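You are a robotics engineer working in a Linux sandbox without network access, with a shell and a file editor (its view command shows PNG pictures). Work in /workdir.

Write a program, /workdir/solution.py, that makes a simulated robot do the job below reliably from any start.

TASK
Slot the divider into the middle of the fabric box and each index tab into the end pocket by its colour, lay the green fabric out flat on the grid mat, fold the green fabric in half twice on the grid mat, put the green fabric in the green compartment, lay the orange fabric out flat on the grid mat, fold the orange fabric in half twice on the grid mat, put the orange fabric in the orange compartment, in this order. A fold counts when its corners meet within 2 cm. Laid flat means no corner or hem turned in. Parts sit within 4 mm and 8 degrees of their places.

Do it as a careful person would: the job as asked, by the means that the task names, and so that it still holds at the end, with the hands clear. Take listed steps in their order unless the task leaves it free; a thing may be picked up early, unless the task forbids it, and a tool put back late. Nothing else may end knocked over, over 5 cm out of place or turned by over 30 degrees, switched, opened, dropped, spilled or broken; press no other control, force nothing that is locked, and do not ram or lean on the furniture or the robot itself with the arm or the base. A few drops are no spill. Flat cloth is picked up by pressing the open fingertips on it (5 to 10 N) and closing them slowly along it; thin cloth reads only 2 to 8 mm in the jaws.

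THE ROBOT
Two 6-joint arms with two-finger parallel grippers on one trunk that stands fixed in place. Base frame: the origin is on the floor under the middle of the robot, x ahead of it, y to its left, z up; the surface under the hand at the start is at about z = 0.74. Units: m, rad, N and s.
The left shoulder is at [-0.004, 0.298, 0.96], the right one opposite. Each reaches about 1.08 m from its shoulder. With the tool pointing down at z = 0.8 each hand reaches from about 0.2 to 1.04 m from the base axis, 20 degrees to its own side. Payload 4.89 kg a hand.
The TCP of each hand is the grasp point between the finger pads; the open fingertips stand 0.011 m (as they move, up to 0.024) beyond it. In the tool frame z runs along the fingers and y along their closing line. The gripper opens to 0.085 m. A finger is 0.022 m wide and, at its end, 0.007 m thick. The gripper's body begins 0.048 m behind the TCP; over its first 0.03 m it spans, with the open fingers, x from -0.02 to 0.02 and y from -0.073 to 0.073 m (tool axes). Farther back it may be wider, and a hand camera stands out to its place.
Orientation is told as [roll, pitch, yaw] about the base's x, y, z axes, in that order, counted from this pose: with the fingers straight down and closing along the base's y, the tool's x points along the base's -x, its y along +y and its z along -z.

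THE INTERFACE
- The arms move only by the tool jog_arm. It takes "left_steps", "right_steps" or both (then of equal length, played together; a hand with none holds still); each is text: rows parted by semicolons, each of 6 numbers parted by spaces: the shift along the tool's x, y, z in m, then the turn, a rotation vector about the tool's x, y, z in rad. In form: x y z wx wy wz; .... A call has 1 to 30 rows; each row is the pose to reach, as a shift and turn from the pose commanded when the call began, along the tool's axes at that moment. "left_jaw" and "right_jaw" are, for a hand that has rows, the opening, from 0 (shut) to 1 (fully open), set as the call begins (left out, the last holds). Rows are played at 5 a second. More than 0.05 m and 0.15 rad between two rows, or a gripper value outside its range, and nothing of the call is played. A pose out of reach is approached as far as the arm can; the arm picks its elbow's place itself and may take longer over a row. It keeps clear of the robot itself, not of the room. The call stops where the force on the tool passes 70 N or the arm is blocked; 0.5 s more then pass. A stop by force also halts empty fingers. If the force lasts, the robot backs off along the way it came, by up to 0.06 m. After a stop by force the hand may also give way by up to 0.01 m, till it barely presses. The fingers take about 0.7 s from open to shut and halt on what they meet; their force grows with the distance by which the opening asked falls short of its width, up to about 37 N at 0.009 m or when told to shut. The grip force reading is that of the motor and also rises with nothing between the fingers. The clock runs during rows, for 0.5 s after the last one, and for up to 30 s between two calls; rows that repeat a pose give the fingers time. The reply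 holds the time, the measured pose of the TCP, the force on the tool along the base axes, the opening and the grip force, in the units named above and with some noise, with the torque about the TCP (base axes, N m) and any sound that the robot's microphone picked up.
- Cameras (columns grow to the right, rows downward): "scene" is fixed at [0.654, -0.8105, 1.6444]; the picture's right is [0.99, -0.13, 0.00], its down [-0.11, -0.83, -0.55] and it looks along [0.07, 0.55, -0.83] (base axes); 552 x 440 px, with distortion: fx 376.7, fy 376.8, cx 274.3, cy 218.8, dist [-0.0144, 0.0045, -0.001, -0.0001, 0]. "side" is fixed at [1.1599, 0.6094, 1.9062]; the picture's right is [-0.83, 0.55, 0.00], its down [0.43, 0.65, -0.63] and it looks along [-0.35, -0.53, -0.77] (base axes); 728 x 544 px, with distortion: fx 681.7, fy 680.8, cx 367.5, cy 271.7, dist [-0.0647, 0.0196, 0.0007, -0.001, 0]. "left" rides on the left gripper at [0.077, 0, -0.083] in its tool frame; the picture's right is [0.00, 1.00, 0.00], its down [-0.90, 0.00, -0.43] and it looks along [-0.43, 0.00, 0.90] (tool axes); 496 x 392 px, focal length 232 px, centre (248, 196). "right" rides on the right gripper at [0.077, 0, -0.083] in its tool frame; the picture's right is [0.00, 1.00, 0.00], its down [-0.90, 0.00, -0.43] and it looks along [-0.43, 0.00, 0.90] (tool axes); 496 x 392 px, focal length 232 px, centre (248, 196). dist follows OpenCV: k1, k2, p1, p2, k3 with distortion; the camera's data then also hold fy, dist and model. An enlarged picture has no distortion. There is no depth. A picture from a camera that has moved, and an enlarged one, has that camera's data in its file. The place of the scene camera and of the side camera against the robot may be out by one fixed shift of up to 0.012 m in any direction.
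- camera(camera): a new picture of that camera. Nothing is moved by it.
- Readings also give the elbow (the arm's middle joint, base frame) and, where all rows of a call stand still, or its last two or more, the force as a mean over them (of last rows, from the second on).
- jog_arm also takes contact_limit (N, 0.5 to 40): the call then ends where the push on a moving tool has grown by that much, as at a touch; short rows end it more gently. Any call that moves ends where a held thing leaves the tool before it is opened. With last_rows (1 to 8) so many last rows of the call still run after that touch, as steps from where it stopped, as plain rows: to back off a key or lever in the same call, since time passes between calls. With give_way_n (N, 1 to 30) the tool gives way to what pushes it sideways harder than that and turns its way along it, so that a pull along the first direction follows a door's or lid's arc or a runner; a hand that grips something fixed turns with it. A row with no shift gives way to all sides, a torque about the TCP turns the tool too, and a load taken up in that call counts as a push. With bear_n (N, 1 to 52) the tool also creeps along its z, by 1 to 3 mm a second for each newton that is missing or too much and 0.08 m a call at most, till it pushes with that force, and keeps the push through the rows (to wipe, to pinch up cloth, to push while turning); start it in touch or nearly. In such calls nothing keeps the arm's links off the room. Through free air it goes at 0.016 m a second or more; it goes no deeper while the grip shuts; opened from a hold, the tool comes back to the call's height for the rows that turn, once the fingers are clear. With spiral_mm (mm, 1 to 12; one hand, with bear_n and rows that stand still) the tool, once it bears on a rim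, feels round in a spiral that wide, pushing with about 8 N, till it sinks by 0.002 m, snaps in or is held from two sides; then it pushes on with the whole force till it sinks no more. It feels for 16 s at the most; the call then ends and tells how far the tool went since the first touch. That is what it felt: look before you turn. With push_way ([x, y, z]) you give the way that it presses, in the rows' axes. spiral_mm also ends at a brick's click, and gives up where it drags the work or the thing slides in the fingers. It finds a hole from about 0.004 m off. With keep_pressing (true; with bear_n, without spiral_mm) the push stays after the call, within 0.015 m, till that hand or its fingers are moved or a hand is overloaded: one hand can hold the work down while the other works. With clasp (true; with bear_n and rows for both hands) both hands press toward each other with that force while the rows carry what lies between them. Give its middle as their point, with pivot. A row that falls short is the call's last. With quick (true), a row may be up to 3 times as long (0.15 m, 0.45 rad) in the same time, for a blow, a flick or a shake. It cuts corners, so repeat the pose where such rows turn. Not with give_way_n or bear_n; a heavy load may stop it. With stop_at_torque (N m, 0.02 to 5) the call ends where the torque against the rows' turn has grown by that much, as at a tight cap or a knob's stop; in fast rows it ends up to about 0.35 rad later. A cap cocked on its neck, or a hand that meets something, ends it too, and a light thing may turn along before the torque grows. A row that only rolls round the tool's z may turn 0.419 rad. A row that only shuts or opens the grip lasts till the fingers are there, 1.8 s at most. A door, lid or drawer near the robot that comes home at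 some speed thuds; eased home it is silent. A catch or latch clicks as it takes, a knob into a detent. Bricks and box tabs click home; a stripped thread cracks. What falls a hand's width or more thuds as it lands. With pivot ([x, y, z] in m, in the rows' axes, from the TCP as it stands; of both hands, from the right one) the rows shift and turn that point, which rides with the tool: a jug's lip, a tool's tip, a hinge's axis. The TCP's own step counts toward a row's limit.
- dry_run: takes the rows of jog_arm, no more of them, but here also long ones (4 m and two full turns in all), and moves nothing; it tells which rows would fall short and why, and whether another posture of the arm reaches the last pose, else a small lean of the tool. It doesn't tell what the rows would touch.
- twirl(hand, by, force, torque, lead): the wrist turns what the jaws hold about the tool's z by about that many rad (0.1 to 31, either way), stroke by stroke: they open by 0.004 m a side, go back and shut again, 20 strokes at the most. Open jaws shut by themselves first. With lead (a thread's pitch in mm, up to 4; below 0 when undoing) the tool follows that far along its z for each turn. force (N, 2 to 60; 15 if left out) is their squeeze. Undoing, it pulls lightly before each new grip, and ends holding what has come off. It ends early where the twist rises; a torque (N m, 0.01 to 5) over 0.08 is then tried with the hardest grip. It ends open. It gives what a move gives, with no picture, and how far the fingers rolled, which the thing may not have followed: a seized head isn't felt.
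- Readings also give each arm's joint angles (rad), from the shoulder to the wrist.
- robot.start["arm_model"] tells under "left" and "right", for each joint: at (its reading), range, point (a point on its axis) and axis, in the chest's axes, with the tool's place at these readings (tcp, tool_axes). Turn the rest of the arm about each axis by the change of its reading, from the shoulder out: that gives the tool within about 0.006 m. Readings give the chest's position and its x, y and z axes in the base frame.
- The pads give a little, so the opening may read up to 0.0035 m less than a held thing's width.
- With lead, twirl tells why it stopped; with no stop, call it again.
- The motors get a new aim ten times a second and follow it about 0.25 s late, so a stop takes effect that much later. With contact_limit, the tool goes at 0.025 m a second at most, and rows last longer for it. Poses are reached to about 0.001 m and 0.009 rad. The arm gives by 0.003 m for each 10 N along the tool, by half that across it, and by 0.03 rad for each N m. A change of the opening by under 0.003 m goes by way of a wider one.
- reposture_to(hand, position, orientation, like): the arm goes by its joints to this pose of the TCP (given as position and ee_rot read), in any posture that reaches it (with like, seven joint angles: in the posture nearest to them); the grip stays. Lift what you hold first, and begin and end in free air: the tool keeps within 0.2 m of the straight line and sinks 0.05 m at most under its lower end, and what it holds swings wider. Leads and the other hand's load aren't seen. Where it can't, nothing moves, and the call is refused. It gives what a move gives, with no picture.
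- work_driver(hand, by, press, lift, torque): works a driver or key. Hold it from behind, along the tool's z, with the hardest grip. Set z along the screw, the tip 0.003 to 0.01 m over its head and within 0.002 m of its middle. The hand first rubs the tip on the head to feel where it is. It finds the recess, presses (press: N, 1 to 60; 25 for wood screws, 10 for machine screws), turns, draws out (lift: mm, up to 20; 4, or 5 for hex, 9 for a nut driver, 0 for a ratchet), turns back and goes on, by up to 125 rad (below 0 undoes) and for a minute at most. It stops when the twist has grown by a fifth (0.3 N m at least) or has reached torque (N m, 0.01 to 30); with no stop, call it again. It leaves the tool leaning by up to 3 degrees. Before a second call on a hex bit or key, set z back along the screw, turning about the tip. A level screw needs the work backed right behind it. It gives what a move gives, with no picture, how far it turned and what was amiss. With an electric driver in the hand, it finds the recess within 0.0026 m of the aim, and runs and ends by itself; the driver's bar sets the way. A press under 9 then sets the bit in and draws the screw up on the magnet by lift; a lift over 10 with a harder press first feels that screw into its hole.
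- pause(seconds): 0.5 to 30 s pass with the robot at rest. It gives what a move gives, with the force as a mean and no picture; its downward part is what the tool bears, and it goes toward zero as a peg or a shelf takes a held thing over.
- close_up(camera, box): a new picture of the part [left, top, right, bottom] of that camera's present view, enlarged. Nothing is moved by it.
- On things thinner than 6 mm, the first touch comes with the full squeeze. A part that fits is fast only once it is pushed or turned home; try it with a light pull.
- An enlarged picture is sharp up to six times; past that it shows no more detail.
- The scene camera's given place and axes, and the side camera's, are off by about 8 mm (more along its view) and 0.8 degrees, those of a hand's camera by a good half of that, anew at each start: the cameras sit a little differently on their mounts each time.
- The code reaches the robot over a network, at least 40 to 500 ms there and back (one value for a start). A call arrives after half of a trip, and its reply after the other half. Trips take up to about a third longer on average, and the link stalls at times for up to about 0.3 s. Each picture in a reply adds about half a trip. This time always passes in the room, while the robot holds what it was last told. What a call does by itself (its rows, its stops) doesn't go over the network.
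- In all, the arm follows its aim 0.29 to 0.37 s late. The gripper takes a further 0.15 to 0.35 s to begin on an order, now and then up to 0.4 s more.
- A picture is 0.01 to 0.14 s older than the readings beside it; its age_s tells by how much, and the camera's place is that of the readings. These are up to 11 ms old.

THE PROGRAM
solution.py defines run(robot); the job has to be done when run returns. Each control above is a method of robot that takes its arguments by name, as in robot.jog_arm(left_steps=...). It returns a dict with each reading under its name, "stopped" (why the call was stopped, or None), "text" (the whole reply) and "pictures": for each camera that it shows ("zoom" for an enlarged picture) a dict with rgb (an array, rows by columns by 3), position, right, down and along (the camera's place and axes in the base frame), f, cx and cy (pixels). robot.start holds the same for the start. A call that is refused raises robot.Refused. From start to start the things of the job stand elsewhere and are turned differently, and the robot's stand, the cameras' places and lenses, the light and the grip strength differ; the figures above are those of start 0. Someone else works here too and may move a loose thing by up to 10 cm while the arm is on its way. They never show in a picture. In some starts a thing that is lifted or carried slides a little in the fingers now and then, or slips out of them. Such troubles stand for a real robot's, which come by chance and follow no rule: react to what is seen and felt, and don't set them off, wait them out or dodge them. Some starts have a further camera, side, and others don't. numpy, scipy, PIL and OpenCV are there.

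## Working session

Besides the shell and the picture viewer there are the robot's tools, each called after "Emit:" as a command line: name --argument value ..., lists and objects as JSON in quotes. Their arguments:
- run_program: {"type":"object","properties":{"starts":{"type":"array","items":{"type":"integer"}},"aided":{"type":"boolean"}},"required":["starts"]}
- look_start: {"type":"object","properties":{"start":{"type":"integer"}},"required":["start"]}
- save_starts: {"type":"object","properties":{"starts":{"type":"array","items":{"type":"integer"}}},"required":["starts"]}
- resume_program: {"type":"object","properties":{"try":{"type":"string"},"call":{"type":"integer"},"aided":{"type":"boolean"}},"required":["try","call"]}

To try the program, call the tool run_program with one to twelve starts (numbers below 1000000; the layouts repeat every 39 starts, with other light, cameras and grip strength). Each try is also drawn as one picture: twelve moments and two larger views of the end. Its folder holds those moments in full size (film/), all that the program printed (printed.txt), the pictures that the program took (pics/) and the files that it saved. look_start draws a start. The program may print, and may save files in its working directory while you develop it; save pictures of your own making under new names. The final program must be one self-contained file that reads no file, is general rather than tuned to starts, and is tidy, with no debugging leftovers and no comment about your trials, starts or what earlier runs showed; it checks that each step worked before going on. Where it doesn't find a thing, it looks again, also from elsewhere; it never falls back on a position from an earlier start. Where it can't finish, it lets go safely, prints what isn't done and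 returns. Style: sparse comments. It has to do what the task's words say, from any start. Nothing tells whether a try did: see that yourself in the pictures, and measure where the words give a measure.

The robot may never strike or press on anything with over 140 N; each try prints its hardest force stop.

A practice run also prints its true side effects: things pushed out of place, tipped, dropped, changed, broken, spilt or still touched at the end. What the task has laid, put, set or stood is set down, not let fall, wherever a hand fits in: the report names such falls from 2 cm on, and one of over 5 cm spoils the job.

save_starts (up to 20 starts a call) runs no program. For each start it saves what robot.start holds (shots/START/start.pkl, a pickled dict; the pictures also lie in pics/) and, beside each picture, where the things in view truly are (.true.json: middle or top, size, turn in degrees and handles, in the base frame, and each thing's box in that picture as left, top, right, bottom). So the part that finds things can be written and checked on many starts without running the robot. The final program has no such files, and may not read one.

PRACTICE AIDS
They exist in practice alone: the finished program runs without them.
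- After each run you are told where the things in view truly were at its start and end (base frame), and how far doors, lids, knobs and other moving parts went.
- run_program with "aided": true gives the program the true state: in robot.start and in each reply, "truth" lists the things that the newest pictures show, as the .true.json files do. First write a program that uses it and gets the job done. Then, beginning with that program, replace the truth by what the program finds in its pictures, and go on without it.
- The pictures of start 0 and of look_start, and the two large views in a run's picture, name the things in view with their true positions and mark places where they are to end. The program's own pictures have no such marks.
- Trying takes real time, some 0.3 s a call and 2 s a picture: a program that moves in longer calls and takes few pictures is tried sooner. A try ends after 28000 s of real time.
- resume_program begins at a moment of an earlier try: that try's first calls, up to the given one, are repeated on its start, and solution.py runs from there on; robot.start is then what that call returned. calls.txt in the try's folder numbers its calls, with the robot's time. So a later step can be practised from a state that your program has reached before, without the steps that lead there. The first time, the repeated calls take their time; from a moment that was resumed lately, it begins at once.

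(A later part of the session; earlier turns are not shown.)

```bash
            st,w=p; seat=f.seat_for('right',n,w.frame,st); over=raised(seat.holding(w.frame).pose,RIM-SEATS[n][2]); v=f.watch_from('right',over,seat.p+.04*UP)
            o+=' | %s w%.0f lean%.0f clr%d eye%s'%(n[0],w.width*1000,np.degrees(np.arccos(-w.frame.R[2,2])),c.clear(*seat.holding(w.frame).pose,w.width+.016,n),(v[0]*100).round().astype(int))
        else:
            lib.note=lambda *a:globals().__setitem__('last',a)
            try: f.draw_rack()
            except Stop as e: o+=' | %s DRAW %s w%.0f lean%.0f'%(n[0],last[1:],e.args[1].width*1000,np.degrees(np.arccos(-e.args[1].frame.R[2,2])))
            except Trouble as e: o+=' | %s %s'%(n[0],e)
        c.parts[n]=f.seats(n)[0]; f.racked.discard(n)
    print(s,bool(spot_mat(c.eyes.first.values())),o.replace('np.float64',''))
E
mv t_plan.py tools/; cd tools; python3 t_plan.py
```

```text
0 True  | b w6 lean0 clr1 eye[69 14 98] | g w50 lean0 clr1 eye[60 22 99] | o w50 lean40 clr1 eye[93 16 99]
1 True  | b w6 lean5 clr1 eye[67 12 98] | g w50 lean0 clr1 eye[59 22 99] | o w50 lean40 clr1 eye[93 16 99]
2 True  | b w6 lean20 clr1 eye[67 12 98] | g w50 lean0 clr1 eye[59 22 99] | o w50 lean40 clr1 eye[93 16 99]
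3 True  | b w6 lean25 clr1 eye[67 12 98] | g w50 lean0 clr1 eye[60 23 99] | o w50 lean40 clr1 eye[93 16 99]
4 True  | b w6 lean0 clr1 eye[69 14 98] | g w50 lean0 clr1 eye[60 22 99] | o w50 lean40 clr1 eye[93 16 99]
5 True  | b w6 lean5 clr1 eye[67 12 98] | g w50 lean0 clr1 eye[59 22 99] | o w50 lean40 clr1 eye[93 16 99]
6 True  | b w6 lean5 clr1 eye[67 12 98] | g w50 lean0 clr1 eye[59 22 99] | o w50 lean40 clr1 eye[93 16 99]
7 True  | b w6 lean10 clr1 eye[67 12 98] | g w50 lean0 clr1 eye[59 22 99] | o w50 lean40 clr1 eye[93 16 99]
8 True  | b DRAW ('green', (0.012), -0.12) w50 lean0 | g w50 lean0 clr1 eye[60 23 99] | o w50 lean40 clr1 eye[93 16 99]
9 True  | b w6 lean10 clr1 eye[67 12 98] | g w50 lean0 clr1 eye[60 22 99] | o w50 lean40 clr1 eye[93 16 99]
10 True  | b w6 lean20 clr1 eye[67 12 98] | g w50 lean0 clr1 eye[60 22 99] | o w50 lean40 clr1 eye[93 16 99]
11 True  | b w6 lean15 clr1 eye[67 12 98] | g w50 lean0 clr1 eye[59 22 99] | o w50 lean40 clr1 eye[93 16 99]
12 True  | b w6 lean0 clr1 eye[69 14 98] | g w50 lean0 clr1 eye[60 22 99] | o w50 lean40 clr1 eye[93 16 99]
13 True  | b DRAW ('green', (0.012), -0.24) w50 lean5 | g w50 lean5 clr1 eye[59 22 99] | o w50 lean40 clr1 eye[93 16 99]
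14 True  | b w6 lean15 clr1 eye[67 12 98] | g w50 lean0 clr1 eye[59 23 99] | o w50 lean40 clr1 eye[93 16 99]
15 True  | b w6 lean10 clr1 eye[67 12 98] | g w50 lean0 clr1 eye[59 22 99] | o w50 lean40 clr1 eye[93 16 99]
16 True  | b w6 lean20 clr1 eye[67 12 98] | g w50 lean0 clr1 eye[59 23 99] | o w50 lean40 clr1 eye[93 16 99]
17 True  | b DRAW ('green', (0.012), -0.24) w50 lean0 | g w50 lean0 clr1 eye[59 22 99] | o w50 lean40 clr1 eye[93 16 99]
18 True  | b w6 lean20 clr1 eye[67 12 98] | g w50 lean0 clr1 eye[59 22 99] | o w50 lean40 clr1 eye[93 16 99]
19 True  | b w6 lean20 clr1 eye[67 12 98] | g w50 lean0 clr1 eye[60 22 99] | o w50 lean40 clr1 eye[93 16 99]
20 True  | b w6 lean10 clr1 eye[67 12 98] | g w50 lean0 clr1 eye[60 23 99] | o w50 lean40 clr1 eye[93 16 99]
21 True  | b w6 lean5 clr1 eye[67 12 98] | g w50 lean0 clr1 eye[60 23 99] | o w50 lean40 clr1 eye[93 16 99]
22 True  | b w6 lean5 clr1 eye[67 12 98] | g w50 lean0 clr1 eye[60 22 99] | o w50 lean40 clr1 eye[93 16 99]
23 True  | b DRAW ('green', (0.012), -0.12) w50 lean0 | g w50 lean0 clr1 eye[60 23 99] | o w50 lean40 clr1 eye[93 16 99]
24 True  | b w6 lean10 clr1 eye[67 12 98] | g w50 lean0 clr1 eye[59 22 99] | o w50 lean40 clr1 eye[93 16 99]
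25 True  | b DRAW ('green', (0.019), 0.24) w50 lean5 | g w50 lean5 clr1 eye[60 23 99] | o w50 lean40 clr1 eye[93 16 99]
26 True  | b w6 lean20 clr1 eye[67 12 98] | g w50 lean0 clr1 eye[60 23 99] | o w50 lean40 clr1 eye[93 16 99]
27 True  | b w6 lean25 clr1 eye[67 12 98] | g w50 lean0 clr1 eye[59 23 99] | o w50 lean40 clr1 eye[93 16 99]
28 True  | b DRAW ('green', (0.012), 0.24) w50 lean0 | g w50 lean0 clr1 eye[60 22 99] | o w50 lean40 clr1 eye[93 16 99]
29 True  | b w6 lean0 clr1 eye[69 14 98] | g w50 lean0 clr1 eye[60 23 99] | o w50 lean40 clr1 eye[93 16 99]
30 True  | b w6 lean0 clr1 eye[69 14 98] | g w50 lean0 clr1 eye[60 23 99] | o w50 lean40 clr1 eye[93 16 99]
31 True  | b w6 lean20 clr1 eye[67 12 98] | g w50 lean0 clr1 eye[60 23 99] | o DRAW ('orange', (0.012), 0.24) w4 lean25
32 True  | b w6 lean0 clr1 eye[69 14 98] | g w50 lean0 clr1 eye[60 22 99] | o w50 lean40 clr1 eye[93 16 99]
33 True  | b w6 lean25 clr1 eye[67 12 98] | g w50 lean0 clr1 eye[59 22 99] | o w50 lean40 clr1 eye[93 16 99]
34 True  | b w6 lean0 clr1 eye[69 14 98] | g w50 lean0 clr1 eye[60 23 99] | o w50 lean40 clr1 eye[93 16 99]
35 True  | b w6 lean10 clr1 eye[67 12 98] | g w50 lean0 clr1 eye[60 23 99] | o w50 lean40 clr1 eye[93 16 99]
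36 True  | b w6 lean20 clr1 eye[67 12 98] | g w50 lean0 clr1 eye[59 22 99] | o w50 lean40 clr1 eye[93 16 99]
37 True  | b w6 lean25 clr1 eye[67 12 98] | g w50 lean0 clr1 eye[59 22 99] | o w50 lean40 clr1 eye[93 16 99]
38 True  | b w6 lean10 clr1 eye[67 12 98] | g w50 lean0 clr1 eye[59 22 99] | o w50 lean40 clr1 eye[93 16 99]
```

```bash
cd /workdir && cat mk.sh && wc -l src/*.py && cat src/00_core.py
```

```text
cat src/[0-9]*.py src/dev.py body.py > solution.py
python3 -m py_compile solution.py
   288 src/00_core.py
   306 src/10_vision.py
   189 src/20_solids.py
   244 src/30_cloth.py
   125 src/35_cell.py
   350 src/38_fitter.py
   435 src/40_fabric.py
    38 src/dev.py
    59 src/dev2.py
  2034 total
"""Fits the divider and index tabs into the fabric box, then spreads, folds and stows both fabrics."""
import collections
import copy
import itertools

import cv2
import numpy as np
from scipy import ndimage
from scipy.optimize import least_squares
from scipy.spatial.transform import Rotation

HANDS = ('left', 'right')
UP = np.array([0.0, 0.0, 1.0])
TOOL_DOWN = np.diag([-1.0, 1.0, -1.0])
FULL_OPEN = 0.085
FINGERTIP = 0.0245


class Trouble(Exception):
    """A step that did not work."""


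# ---------------------------------------------------------------- geometry

def unit(v):
    v = np.asarray(v, float)
    return v / max(np.linalg.norm(v), 1e-12)


def norm(v):
    return float(np.linalg.norm(v))


def turn(v):
    return cv2.Rodrigues(np.array(v, float))[0]


def rotvec(R):
    return Rotation.from_matrix(R).as_rotvec()


def heading(angle):
    return np.array([np.cos(angle), np.sin(angle), 0.0])


def bearing(v):
    return float(np.arctan2(v[1], v[0]))


def wrap(angle, period=2 * np.pi):
    return (angle + period / 2) % period - period / 2


def at_height(p, z):
    return np.array([p[0], p[1], z])


def level(v):
    return unit(at_height(v, 0.0))


def tool_frame(fingers, closing):
    z = unit(fingers)
    y = unit(np.asarray(closing, float) - z * np.dot(closing, z))
    return np.column_stack([np.cross(y, z), y, z])


def leaning(closing, lean=0.0):
    """Fingers down and closing along a level line, leant about it away from the camera's side."""
    return tool_frame(-UP, closing) @ turn([0.0, -lean, 0.0])


def flipped(R):
    return R @ np.diag([-1.0, -1.0, 1.0])


def raised(pose, by):
    return pose[0] + by * UP, pose[1]


def other(hand):
    return HANDS[hand == 'left']


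def eased(n):
    s = np.arange(1, n + 1) / n
    return s * s * (3 - 2 * s)


class Arm:
    """Kinematics of one arm, from the model in the start's readings."""
    JOINTS = [0, 1, 3, 4, 5, 6]
    LINKS = [0.075, 0.075, 0.065, 0.058, 0.05]
    HAND = np.array([[0, 0, 0.008, 0.016], [0, -0.028, -0.028, 0.018], [0, 0.028, -0.028, 0.018], [0, -0.048, -0.06, 0.023],
                     [0, 0.048, -0.06, 0.023], [0, 0, -0.085, 0.043], [0.077, 0, -0.088, 0.028], [-0.042, 0, -0.075, 0.024]])

    def __init__(self, model, chest, axes):
        axes = np.array(axes, float)
        self.at = np.array(model['at'])[self.JOINTS]
        self.limits = np.array(model['range'])[self.JOINTS]
        self.points = np.array(model['point'])[self.JOINTS] @ axes + chest
        self.axes = np.array([unit(a) for a in np.array(model['axis'])[self.JOINTS] @ axes])
        self.tcp = np.array(model['tcp']) @ axes + chest
        self.R = (np.array(model['tool_axes']) @ axes).T
        self.base = self.points[0]
        self.hand_length = np.dot(self.tcp - self.points[4], self.R[:, 2])
        self.wrist = self.tcp - self.hand_length * self.R[:, 2]
        self.normal = self.axes[1]
        self.in_plane = UP + 1j * np.cross(self.normal, UP)
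        self.senses = np.sign(np.r_[self.axes[0] @ UP, self.axes[1:4] @ self.normal, 1, 1])
        self.wrist_side = np.sign(np.cross(self.R[:, 2], self.normal) @ self.axes[4])
        self.sixth_by_fifth = np.cross(self.axes[4], self.axes[5])

    def forward(self, q):
        R, t, points, axes = np.eye(3), np.zeros(3), [], []
        for point, axis, change in zip(self.points, self.axes, q - self.at):
            points.append(R @ point + t)
            axes.append(R @ axis)
            Q = cv2.Rodrigues(axes[-1] * change)[0]
            R, t = Q @ R, Q @ (t - points[-1]) + points[-1]
        return R @ self.tcp + t, R @ self.R, np.array(points), np.array(axes)

    def solve(self, p, R, spare=0.1, any_roll=False):
        """Joint angles for a pose in the arm's first posture, or None if a joint would be near its end."""
        wrist = p - self.hand_length * R[:, 2] - self.base
        offset = (self.wrist - self.base) @ self.normal / np.hypot(*wrist[:2])
        swing = bearing(wrist) + np.arccos(np.clip(offset, -1, 1)) - bearing(self.normal)
        back = turn(-swing * UP)
        pitch = np.angle(-1j * self.wrist_side * (back @ R[:, 2] @ self.in_plane) / (self.axes[4] @ self.in_plane))
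        shoulder, upper, fore = np.diff(self.points[:4], axis=0) @ self.in_plane
        target = back @ wrist @ self.in_plane - shoulder + (self.points[3] - self.wrist) @ self.in_plane * np.exp(1j * pitch)
        cosine = (abs(target) ** 2 - abs(upper) ** 2 - abs(fore) ** 2) / abs(2 * upper * fore)
        if abs(cosine) > 1:
            return None
        elbow = np.copysign(np.arccos(cosine), np.angle(fore / upper)) - np.angle(fore / upper)
        lift = np.angle(target / (upper + fore * np.exp(1j * elbow)))
        rest = turn(-pitch * self.normal) @ back @ R @ self.R.T
        fifth, sixth = rest @ self.axes[5], self.axes[4] @ rest
        changes = [swing, lift, elbow, pitch - lift - elbow, np.arctan2(fifth @ self.sixth_by_fifth, fifth @ self.axes[5]),
                   np.arctan2(sixth @ self.sixth_by_fifth, sixth @ self.axes[4])]
        middle = self.limits.mean(1)
        q = middle + wrap(self.at + self.senses * changes - middle)
        room = self.limits[:, 1] - middle - np.abs(q - middle)
        return q if room[:5 if any_roll else 6].min() > spare and room[2] > 2 * spare else None

    def outward(self, p):
        return level(p - self.base)

    def balls(self, p, R):
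        """The forearm, wrist and hand at a pose as rows of centre and radius; None if out of reach."""
        q = self.solve(p, R)
        if q is None:
            return None
        joints = np.column_stack([np.vstack([self.forward(q)[2][2:5], p - np.outer([self.hand_length, 0.13], R[:, 2])]), self.LINKS])
        links = [np.linspace(a, b, 2 + int(norm(b - a) / 0.04)) for a, b in zip(joints, joints[1:])]
        return np.vstack(links + [np.column_stack([p + self.HAND[:, :3] @ R.T, self.HAND[:, 3]])])


# ---------------------------------------------------------------- motion

class Body:
    """The robot's readings and moves, in the base frame."""

    def __init__(self, robot):
        self.robot = robot
        self.now = start = robot.start
        self.jaws = {hand: FULL_OPEN for hand in HANDS}
        self.arms = {h: Arm(start['arm_model'][h], start['chest position'], start['chest axes']) for h in HANDS}

    def pose(self, hand):
        R = Rotation.from_euler('xyz', self.now[hand + '_ee_rot']).as_matrix() @ TOOL_DOWN
        return np.array(self.now[hand + '_position']), R

    def joints(self, hand):
        return np.array(self.now[hand + '_joint angles'])[Arm.JOINTS]

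    def width(self, hand):
        return self.now[hand + '_gripper_width']

    def force(self, hand):
        return np.array(self.now[hand + '_wrist_force'])

    def wait(self, seconds):
        self.now = self.robot.pause(seconds=seconds)

    def play(self, paths, jaws=None, **options):
        """Plays a list of poses for each hand; returns why it was stopped, if it was."""
        first, length = 0, max(len(path) for path in paths.values())
        paths = {hand: path + path[-1:] * (length - len(path)) for hand, path in paths.items()}
        while first < length:
            for hand, path in paths.items():
                p0, R0 = self.pose(hand)
                rows = [np.r_[R0.T @ (p - p0), rotvec(R0.T @ R)] for p, R in path[first:first + 30]]
                options[hand + '_steps'] = ';'.join(' '.join('%.5f' % v for v in row) for row in rows)
                if jaws and hand in jaws:
                    self.jaws[hand] = jaws[hand]
                    options[hand + '_jaw'] = float(np.clip(jaws[hand] / FULL_OPEN, 0, 1))
            self.now = self.robot.jog_arm(**options)
            stopped = self.now['stopped']
            if stopped and 'left the tool' in stopped and all(self.jaws[hand] for hand in paths):
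                first += max(1, int(np.argmin([sum(norm(path[i][0] - self.pose(hand)[0]) for hand, path in paths.items())
                                               for i in range(first, min(first + 30, length))])))
            elif stopped:
                return stopped
            else:
                first += 30
        return None

    def leg(self, hand, start, goal):
        """A straight line between poses, as a function of 0..1; a large turn goes the wrist's way."""
        (p0, R0), (p, R), arm = start, goal, self.arms[hand]
        w = rotvec(R0.T @ R)
        first, last = (arm.solve(p0, R0, spare=-0.1), arm.solve(p, R)) if norm(w) > 0.5 else (None, None)
        if first is None or last is None:
            return lambda s: (p0 + s * (p - p0), R0 @ turn(s * w))
        return lambda s: (p0 + s * (p - p0), arm.forward(first + s * (last - first))[1])

    def sweep(self, routes, speed=0.22, jaws=None, ease=False, **options):
        """Takes each hand through its list of poses, in step with the other."""
        legs, lengths = [], []
        here = {hand: self.pose(hand) for hand in routes}
        for i in range(max(len(route) for route in routes.values())):
            goals = {hand: route[min(i, len(route) - 1)] for hand, route in routes.items()}
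            legs.append({hand: self.leg(hand, here[hand], goals[hand]) for hand in routes})
            here, rows = goals, 0.01
            for leg in legs[-1].values():
                poses = [leg(s) for s in np.linspace(0, 1, 7)]
                for (p, R), (q, Q) in zip(poses, poses[1:]):
                    rows = max(rows, 6 * norm(q - p) / (0.2 * speed), 6 * norm(rotvec(R.T @ Q)) / 0.135)
            lengths.append(rows if ease else np.ceil(rows))
        ends = np.r_[0, np.cumsum(lengths)]
        times = ends[-1] * eased(int(np.ceil(1.5 * ends[-1]))) if ease else np.arange(1, ends[-1] + 1)
        index = np.clip(np.searchsorted(ends, times) - 1, 0, len(legs) - 1)
        paths = {hand: [legs[i][hand]((t - ends[i]) / lengths[i]) for i, t in zip(index, times)] for hand in routes}
        return self.play(paths, jaws, **options)

    def move(self, hand, p, R=None, speed=0.22, jaw=None, **options):
        goal = np.asarray(p, float), self.pose(hand)[1] if R is None else R
        return self.sweep({hand: [goal]}, speed, None if jaw is None else {hand: jaw}, **options)

    def travel(self, goals, jaws=None):
        """Takes the hands through free air, by the way that best keeps the arms apart."""
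        here = {hand: self.pose(hand) for hand in HANDS}
        there = {**here, **goals}
        apart = lambda poses: {h: (p + 0.04 * UP - 0.09 * self.arms[h].outward(p), R) if h in goals else (p, R)
                               for h, (p, R) in poses.items()}
        enough, best = min(0.04, self.room(here) - 0.003, self.room(there) - 0.003), (-np.inf, None)
        for way in ([there], [apart(here), there], [apart(there), there], [apart(here), apart(there), there]):
            legs = [{hand: self.leg(hand, a[hand], b[hand]) for hand in HANDS} for a, b in zip([here] + way, way)]
            room = min(self.room({hand: leg[hand](s) for hand in HANDS}) for leg in legs for s in (0.2, 0.4, 0.6, 0.8))
            best = max(best, (room, way), key=lambda option: option[0])
            if room >= enough:
                break
        stopped = self.sweep({hand: [poses[hand] for poses in best[1]] for hand in goals}, jaws=jaws)
        if stopped or not all(self.is_at(hand, *goal) for hand, goal in goals.items()):
            raise Trouble(stopped or 'an arm fell short')

    def is_at(self, hand, p, R):
        q, Q = self.pose(hand)
        return norm(q - p) < 0.012 and norm(rotvec(R.T @ Q)) < 0.06

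    def stay(self, hands, rows=3, jaw=None, **options):
        jaws = None if jaw is None else {h: jaw for h in hands}
        return self.play({h: [self.pose(h)] * rows for h in hands}, jaws, **options)

    def settle(self, hand, p, R):
        """Makes up for what a longer move has missed."""
        for _ in range(3):
            q, Q = self.pose(hand)
            if norm(q - p) < 0.0004 and norm(rotvec(R.T @ Q)) < 0.003:
                return
            self.move(hand, p, R, 0.06)

    def in_reach(self, hand, p, R):
        """The pose leant outward no more than the reach asks."""
        arm = self.arms[hand]
        for lean in np.arange(0.0, 0.8, 0.05):
            Q = turn(lean * np.cross(arm.outward(p), UP)) @ R
            if arm.solve(p + 0.008 * arm.outward(p), Q) is not None:
                return p, Q
        raise Trouble('a place is out of reach')

    def room(self, poses):
        """The gap between the arms with both hands at these poses; negative if one is out of reach."""
        left, right = (self.arms[hand].balls(*poses[hand]) for hand in HANDS)
        if left is None or right is None:
            return -1.0
        return float((np.linalg.norm(left[:, None, :3] - right[:, :3], axis=2) - left[:, 3:] - right[:, 3]).min())
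```

```bash
cd /workdir && cat src/10_vision.py
```

```text
# ---------------------------------------------------------------- pictures

class View:
    """A picture with its camera's place; R's columns are the picture's right, down and along."""

    def __init__(self, picture, white=None):
        self.rgb = picture['rgb']
        self.p = np.array(picture['position'], float)
        self.R = Rotation.from_matrix(np.column_stack([picture[k] for k in ('right', 'down', 'along')])).as_matrix()
        self.f = np.array([picture['f'], picture.get('fy') or picture['f']], float)
        self.centre = np.array([picture['cx'], picture['cy']], float) - 0.5
        self.dist = np.zeros(5) if picture.get('dist') is None else np.array(picture['dist'], float)
        self.size = np.array(self.rgb.shape[1::-1])
        self.white = np.ones(3) if white is None else white
        self.known = {}

    def move_to(self, frame):
        self.p, self.R = frame.p, frame.R

    def project(self, points):
        d = (np.asarray(points, float) - self.p) @ self.R
        xy = d[..., :2] / np.maximum(d[..., 2:], 1e-3)
        if self.dist.any():
            r2 = np.minimum((xy ** 2).sum(-1, keepdims=True), 1.5)
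            xy = xy * (1 + self.dist[0] * r2 + self.dist[1] * r2 ** 2)
        return xy * self.f + self.centre

    def rays(self, pixels):
        xy = (np.asarray(pixels, float) - self.centre) / self.f
        r2 = (xy ** 2).sum(-1, keepdims=True)
        xy = xy / (1 + self.dist[0] * r2 + self.dist[1] * r2 ** 2)
        d = np.concatenate([xy, np.ones_like(r2)], -1) @ self.R.T
        return d / np.linalg.norm(d, axis=-1, keepdims=True)

    def on_plane(self, pixels, z):
        d = self.rays(pixels)
        return self.p + d * (z - self.p[2]) / np.minimum(d[..., 2:], -1e-3)

    def inside(self, pixels, margin=0):
        return ((pixels >= margin) & (pixels <= self.size - 1 - margin)).all(-1)

    def scale(self, point):
        """Pixels per metre at a point."""
        return self.f[0] / max((point - self.p) @ self.R[:, 2], 0.02)

    def tones(self, blur=0.8):
        """Log ratios red/green and blue/green after white balance, and the brightness."""
        rgb = cv2.GaussianBlur(self.rgb.astype(np.float32), (0, 0), blur) / self.white.astype(np.float32)
        log = np.log(rgb + 4)
        return log[..., 0] - log[..., 1], log[..., 2] - log[..., 1], rgb.mean(-1)


def sample(image, pixels, order=1):
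    return ndimage.map_coordinates(image, [pixels[..., 1], pixels[..., 0]], order=order, mode='nearest')


def disc(radius):
    return cv2.getStructuringElement(cv2.MORPH_ELLIPSE, (2 * max(int(round(radius)), 1) + 1,) * 2)


def morph(mask, operation, radius):
    return cv2.morphologyEx(mask.astype(np.uint8), operation, disc(radius)) > 0


def blobs(mask, least=1):
    """The connected patches of a mask, largest first."""
    n, labels, stats, _ = cv2.connectedComponentsWithStats(mask.astype(np.uint8))
    order = 1 + np.argsort(-stats[1:, cv2.CC_STAT_AREA])
    return [labels == i for i in order[:12] if stats[i, cv2.CC_STAT_AREA] >= least]


def outline(mask):
    contours = cv2.findContours(mask.astype(np.uint8), cv2.RETR_EXTERNAL, cv2.CHAIN_APPROX_NONE)[0]
    return max(contours, key=len)[:, 0].astype(float)


class Chart:
    """A level map of part of the table, with its first axis along the columns."""

    def __init__(self, centre, half, step, angle=0.0):
        self.step, self.axes = step, np.array([heading(angle), heading(angle + np.pi / 2)])
        self.origin = centre - np.asarray(half) @ self.axes
        columns, rows = (int(2 * h / step) + 1 for h in half)
        self.points = self.place(np.stack(np.meshgrid(np.arange(columns), np.arange(rows)), -1))

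    def place(self, cells):
        return self.origin + np.asarray(cells, float) * self.step @ self.axes

    def cell(self, points):
        return (points - self.origin) @ self.axes.T / self.step

    def draw(self, view, image):
        """The image as it lies on the map; zero where the view does not reach."""
        pixels = view.project(self.points).astype(np.float32)
        return cv2.remap(image.astype(np.float32), pixels, None, cv2.INTER_LINEAR)


def relief(views, chart, heights):
    """The height over each cell of a chart at which the views agree best, and how much they still differ there."""
    size = chart.points.shape[1::-1]
    cells = np.float32([[0, 0], [size[0], 0], size, [0, size[1]]])
    inks, costs = [], []
    for view in views:
        mm = view.scale(chart.points.mean((0, 1))) / 1000
        ink = np.log(view.rgb[..., ::2].astype(np.float32) + 8)
        ink = cv2.GaussianBlur(ink, (0, 0), 0.7 * mm) - cv2.GaussianBlur(ink, (0, 0), 3 * mm)
        inks.append(ink / np.sqrt(cv2.GaussianBlur((ink ** 2).sum(-1), (0, 0), 4 * mm) + 0.0004)[..., None])
    for z in heights:
        maps = [cv2.getPerspectiveTransform(cells, np.float32(view.project(chart.place(cells) + z * UP))) for view in views]
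        laid = [cv2.warpPerspective(ink, M, size, flags=cv2.INTER_LINEAR | cv2.WARP_INVERSE_MAP) for ink, M in zip(inks, maps)]
        spread = sum((a - b) ** 2 for a, b in itertools.combinations(laid, 2)) / len(laid) ** 2
        costs.append(cv2.GaussianBlur(spread[..., 0] + spread[..., 1], (0, 0), 0.0035 / chart.step))
    costs = np.array(costs)
    best = np.clip((costs + np.float32(np.abs(heights))[:, None, None]).argmin(0), 1, len(heights) - 2)
    below, cost, above = (np.take_along_axis(costs, best[None] + k, 0)[0] for k in (-1, 0, 1))
    shift = np.clip(0.5 * (below - above) / np.maximum(below - 2 * cost + above, 1e-6), -1, 1)
    return heights[best] + shift * (heights[1] - heights[0]), cost


def find_edges(view, image, points, tangents, reach, signs=None):
    """Searches across projected edges for the steepest step; gives pixels, normals and steepness.

    With signs, the image's first layer has to rise in their direction, and any others sharpen the search."""
    pixels = view.project(points)
    along = view.project(points + 1e-4 * tangents) - pixels
    along /= np.maximum(np.linalg.norm(along, axis=1, keepdims=True), 1e-9)
    normals = along[:, ::-1] * [1, -1]
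    if signs is not None:
        normals *= np.sign(((view.project(points + 1e-4 * signs) - pixels) * normals).sum(1, keepdims=True) + 1e-12)
    offsets = np.arange(-np.ceil(reach) - 2, np.ceil(reach) + 2.1, 0.5)
    lines = pixels[:, None] + offsets[:, None] * normals[:, None]
    layers = image.reshape(image.shape[:2] + (-1,)).transpose(2, 0, 1)
    profile = np.array([sum(sample(layer, lines + k * along[:, None]) for k in (-2, 0, 2)) / 3 for layer in layers])
    slope = ndimage.gaussian_filter1d(profile, 2.0, axis=2, order=1, mode='nearest') * 2
    if signs is None or len(layers) == 1:
        slope = np.linalg.norm(slope, axis=0) if signs is None else slope[0]
    else:
        slope = ndimage.gaussian_filter1d(slope[0], 3.0, mode='nearest') * np.sqrt(np.linalg.norm(slope[1:], axis=0))
    best = 3 + (slope * (1 - 0.3 * (offsets / offsets[-1]) ** 2))[:, 3:-3].argmax(1)
    before, peak, after = (slope[np.arange(len(best)), best + k] for k in (-1, 0, 1))
    shift = np.clip(0.5 * (before - after) / np.minimum(before - 2 * peak + after, -1e-9), -1, 1)
    found = pixels + (offsets[best] + 0.5 * shift)[:, None] * normals
    usable = view.inside(lines[:, 0], 2) & view.inside(lines[:, -1], 2) & (np.abs(shift) < 1)
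    return found, normals, np.where(usable, peak, 0.0)


def rectangle(half_u, half_v, spacing):
    """Points round a rectangle, with the directions along and out of its sides."""
    points, tangents, normals = [], [], []
    for out, reach, span in (([1, 0, 0], half_u, half_v), ([0, 1, 0], half_v, half_u)):
        for out in (np.array(out, float), -np.array(out, float)):
            along = np.cross(UP, out)
            for s in np.arange(-span + spacing, span - spacing / 2, spacing):
                points.append(out * reach + along * s)
                tangents.append(along)
                normals.append(out)
    return np.array(points), np.array(tangents), np.array(normals)


class Frame:
    """Where a thing is and how it is turned."""

    def __init__(self, p, R):
        self.p, self.R = np.array(p, float), np.array(R, float)

    @classmethod
    def flat(cls, p, angle):
        return cls(p, turn(angle * UP))

    def place(self, local):
        return self.p + np.asarray(local, float) @ self.R.T

    def local(self, points):
        return (np.asarray(points, float) - self.p) @ self.R

    def nudged(self, change):
        """Shifted and turned along its own axes."""
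        return Frame(self.place(change[:3]), self.R @ turn(change[3:]))

    def holding(self, inner):
        return Frame(self.place(inner.p), self.R @ inner.R)

    def relative(self, other):
        return Frame(self.local(other.p), self.R.T @ other.R)

    def inverse(self):
        return Frame(-self.p @ self.R, self.R.T)

    @property
    def pose(self):
        return self.p, self.R


# ---------------------------------------------------------------- cameras and the mat

MAT = np.array([0.32, 0.35])
TABLE_GUESS = 0.74
WHITE = 150


def mat_blue(view):
    red, blue, bright = view.tones()
    return (blue - red > 0.25) & (blue > 0.08) & (bright > 35)


def spot_mat(views):
    """The grid mat's rough place, from the view that shows most of it."""
    chart = Chart(np.array([0.8, 0.0, TABLE_GUESS]), (0.55, 1.0), 0.004)
    best = (0.6, None)
    for view in views:
        for blob in blobs(morph(chart.draw(view, mat_blue(view)) > 0.5, cv2.MORPH_OPEN, 2), 2000):
            corners = chart.place(cv2.boxPoints(cv2.minAreaRect(outline(blob).astype(np.float32))))
            sides = sorted([corners[1] - corners[0], corners[2] - corners[1]], key=norm)
            misfit = np.abs([norm(s) for s in sides] / MAT - 1).max()
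            score = min(blob.sum() * chart.step ** 2 / MAT.prod(), 1) - 5 * misfit
            if score > best[0]:
                best = (score, Frame.flat(corners.mean(0), wrap(bearing(sides[0]), np.pi)))
    return best[1]


def table_white(view, mat):
    """A camera's colour cast and exposure, from the bare table just outside the mat."""
    pixels = view.project(mat.place(rectangle(*(MAT / 2 + 0.015), 0.005)[0]))
    pixels = pixels[view.inside(pixels, 2)].astype(int)
    rgb = cv2.blur(view.rgb, (3, 3))[pixels[:, 1], pixels[:, 0]] + 1.0
    tone = np.log(rgb / rgb[:, 1:2])
    pale = (np.abs(tone - [0.07, 0, -0.03]).max(1) < 0.25) & (rgb[:, 1] > 45) & (rgb.max(1) < 252)
    return np.exp(np.median(tone[pale], axis=0)) * np.median(rgb[pale, 1]) / WHITE if pale.sum() > 10 else None


def calibrate(views, mat):
    """Fits the mat's place and a hand camera's seat to the mat's edges in several of its views."""
    points, tangents, normals = rectangle(*(MAT / 2), 0.008)
    given = [Frame(view.p, view.R) for view in views]
    spread = np.r_[0.05, 0.05, 0.2, [0.006] * 3, [0.012] * 3]

    def seat(x):
        for view, frame in zip(views, given):
            view.move_to(frame.nudged(x[3:]))
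        return mat.nudged(np.r_[x[:2], 0, 0, 0, x[2]])

    def misses(x):
        placed = seat(x).place(points)
        return np.concatenate([((view.project(placed[keep]) - found) * across).sum(1) for view, (keep, found, across) in zip(views, edges)])

    x = np.zeros(len(spread))
    tones = [(view.tones(), np.sqrt(view.rgb[..., 0].astype(np.float32))) for view in views]
    for reach in (24, 12, 6, 3, 2):
        now, edges = seat(x), []
        for view, ((red, blue, _), image) in zip(views, tones):
            found, across, steep = find_edges(view, image, now.place(points), tangents @ now.R.T, reach, normals @ now.R.T)
            inner, outer = found - 6 * across, found + 5 * across
            keep = (steep > 0.1) & (sample(blue - red, inner) > 0.2) & (np.abs(sample(blue - red, outer)) < 0.15)
            edges.append((keep, found[keep], across[keep]))
        x = least_squares(lambda x: np.r_[misses(x), 0.7 * x / spread], x, x_scale=spread, loss='soft_l1', f_scale=reach / 5, max_nfev=12).x
    if len(misses(x)) < 150 or np.median(np.abs(misses(x))) > 0.8:
        raise Trouble('the views of the mat do not agree')
    return seat(x), x[3:]


def table_edge(views, mat):
    """How far the table's near edge is from the middle of the mat; None if it is not close to the mat."""
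    points = mat.place([[-MAT[0] / 2 - 0.055, v, 0] for v in np.linspace(-0.15, 0.15, 31)])
    along, inward, gaps = np.tile(mat.R[:, 1], (31, 1)), np.tile(mat.R[:, 0], (31, 1)), []
    for view in views:
        found, _, steep = find_edges(view, np.sqrt(view.tones()[2]), points, along, 0.045 * view.scale(points[15]), inward)
        gaps.extend(-mat.local(view.on_plane(found[steep > 0.15], mat.p[2]))[:, 0])
    agreeing = max(([gap for gap in gaps if abs(gap - some) < 0.003] for some in gaps), key=len, default=[])
    return float(np.median(agreeing)) if len(agreeing) > 15 else None


class Eyes:
    """Takes pictures and corrects them for colour cast and for the hand cameras' seats."""

    def __init__(self, body):
        self.body = body
        self.first = {name: View(picture) for name, picture in body.now['pictures'].items()}
        self.fixed = [name for name in self.first if name not in HANDS]
        self.white = {}
        self.seats = {hand: np.zeros(6) for hand in HANDS}
        self.mounts = {hand: Frame(*body.pose(hand)).relative(self.first[hand]) for hand in HANDS}

    def look(self, camera, points=None, margin=0.02):
        """A new picture, enlarged to what lies round the given points."""
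        view, box = copy.copy(self.first[camera]), None
        if camera in HANDS:
            view.move_to(Frame(*self.body.pose(camera)).holding(self.mounts[camera]).nudged(self.seats[camera]))
        if points is not None:
            pixels, pad = view.project(points), margin * view.scale(np.mean(points, axis=0))
            low, high = pixels.min(0) - pad, pixels.max(0) + pad
            size = np.minimum(np.maximum(high - low, view.size / 6), view.size)
            corner = np.clip((low + high - size) / 2, 0, view.size - size)
            box = [int(v) for v in np.r_[corner, corner + size]] if (size < 0.9 * view.size).all() else None
        robot = self.body.robot
        reply = robot.camera(camera=camera) if box is None else robot.close_up(camera=camera, box=box)
        view = View(next(iter(reply['pictures'].values())), self.white.get(camera))
        if camera in HANDS:
            view.move_to(Frame(view.p, view.R).nudged(self.seats[camera]))
        return view

    def aimed(self, hand, target, direction, distance, closing):
        """The tool's pose at which its camera sees a target from a distance, clear of the fingers."""
        R = tool_frame(direction, closing) @ turn([0.0, 0.2, 0.0])
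        return target - unit(direction) * distance - R @ self.mounts[hand].p, R
```

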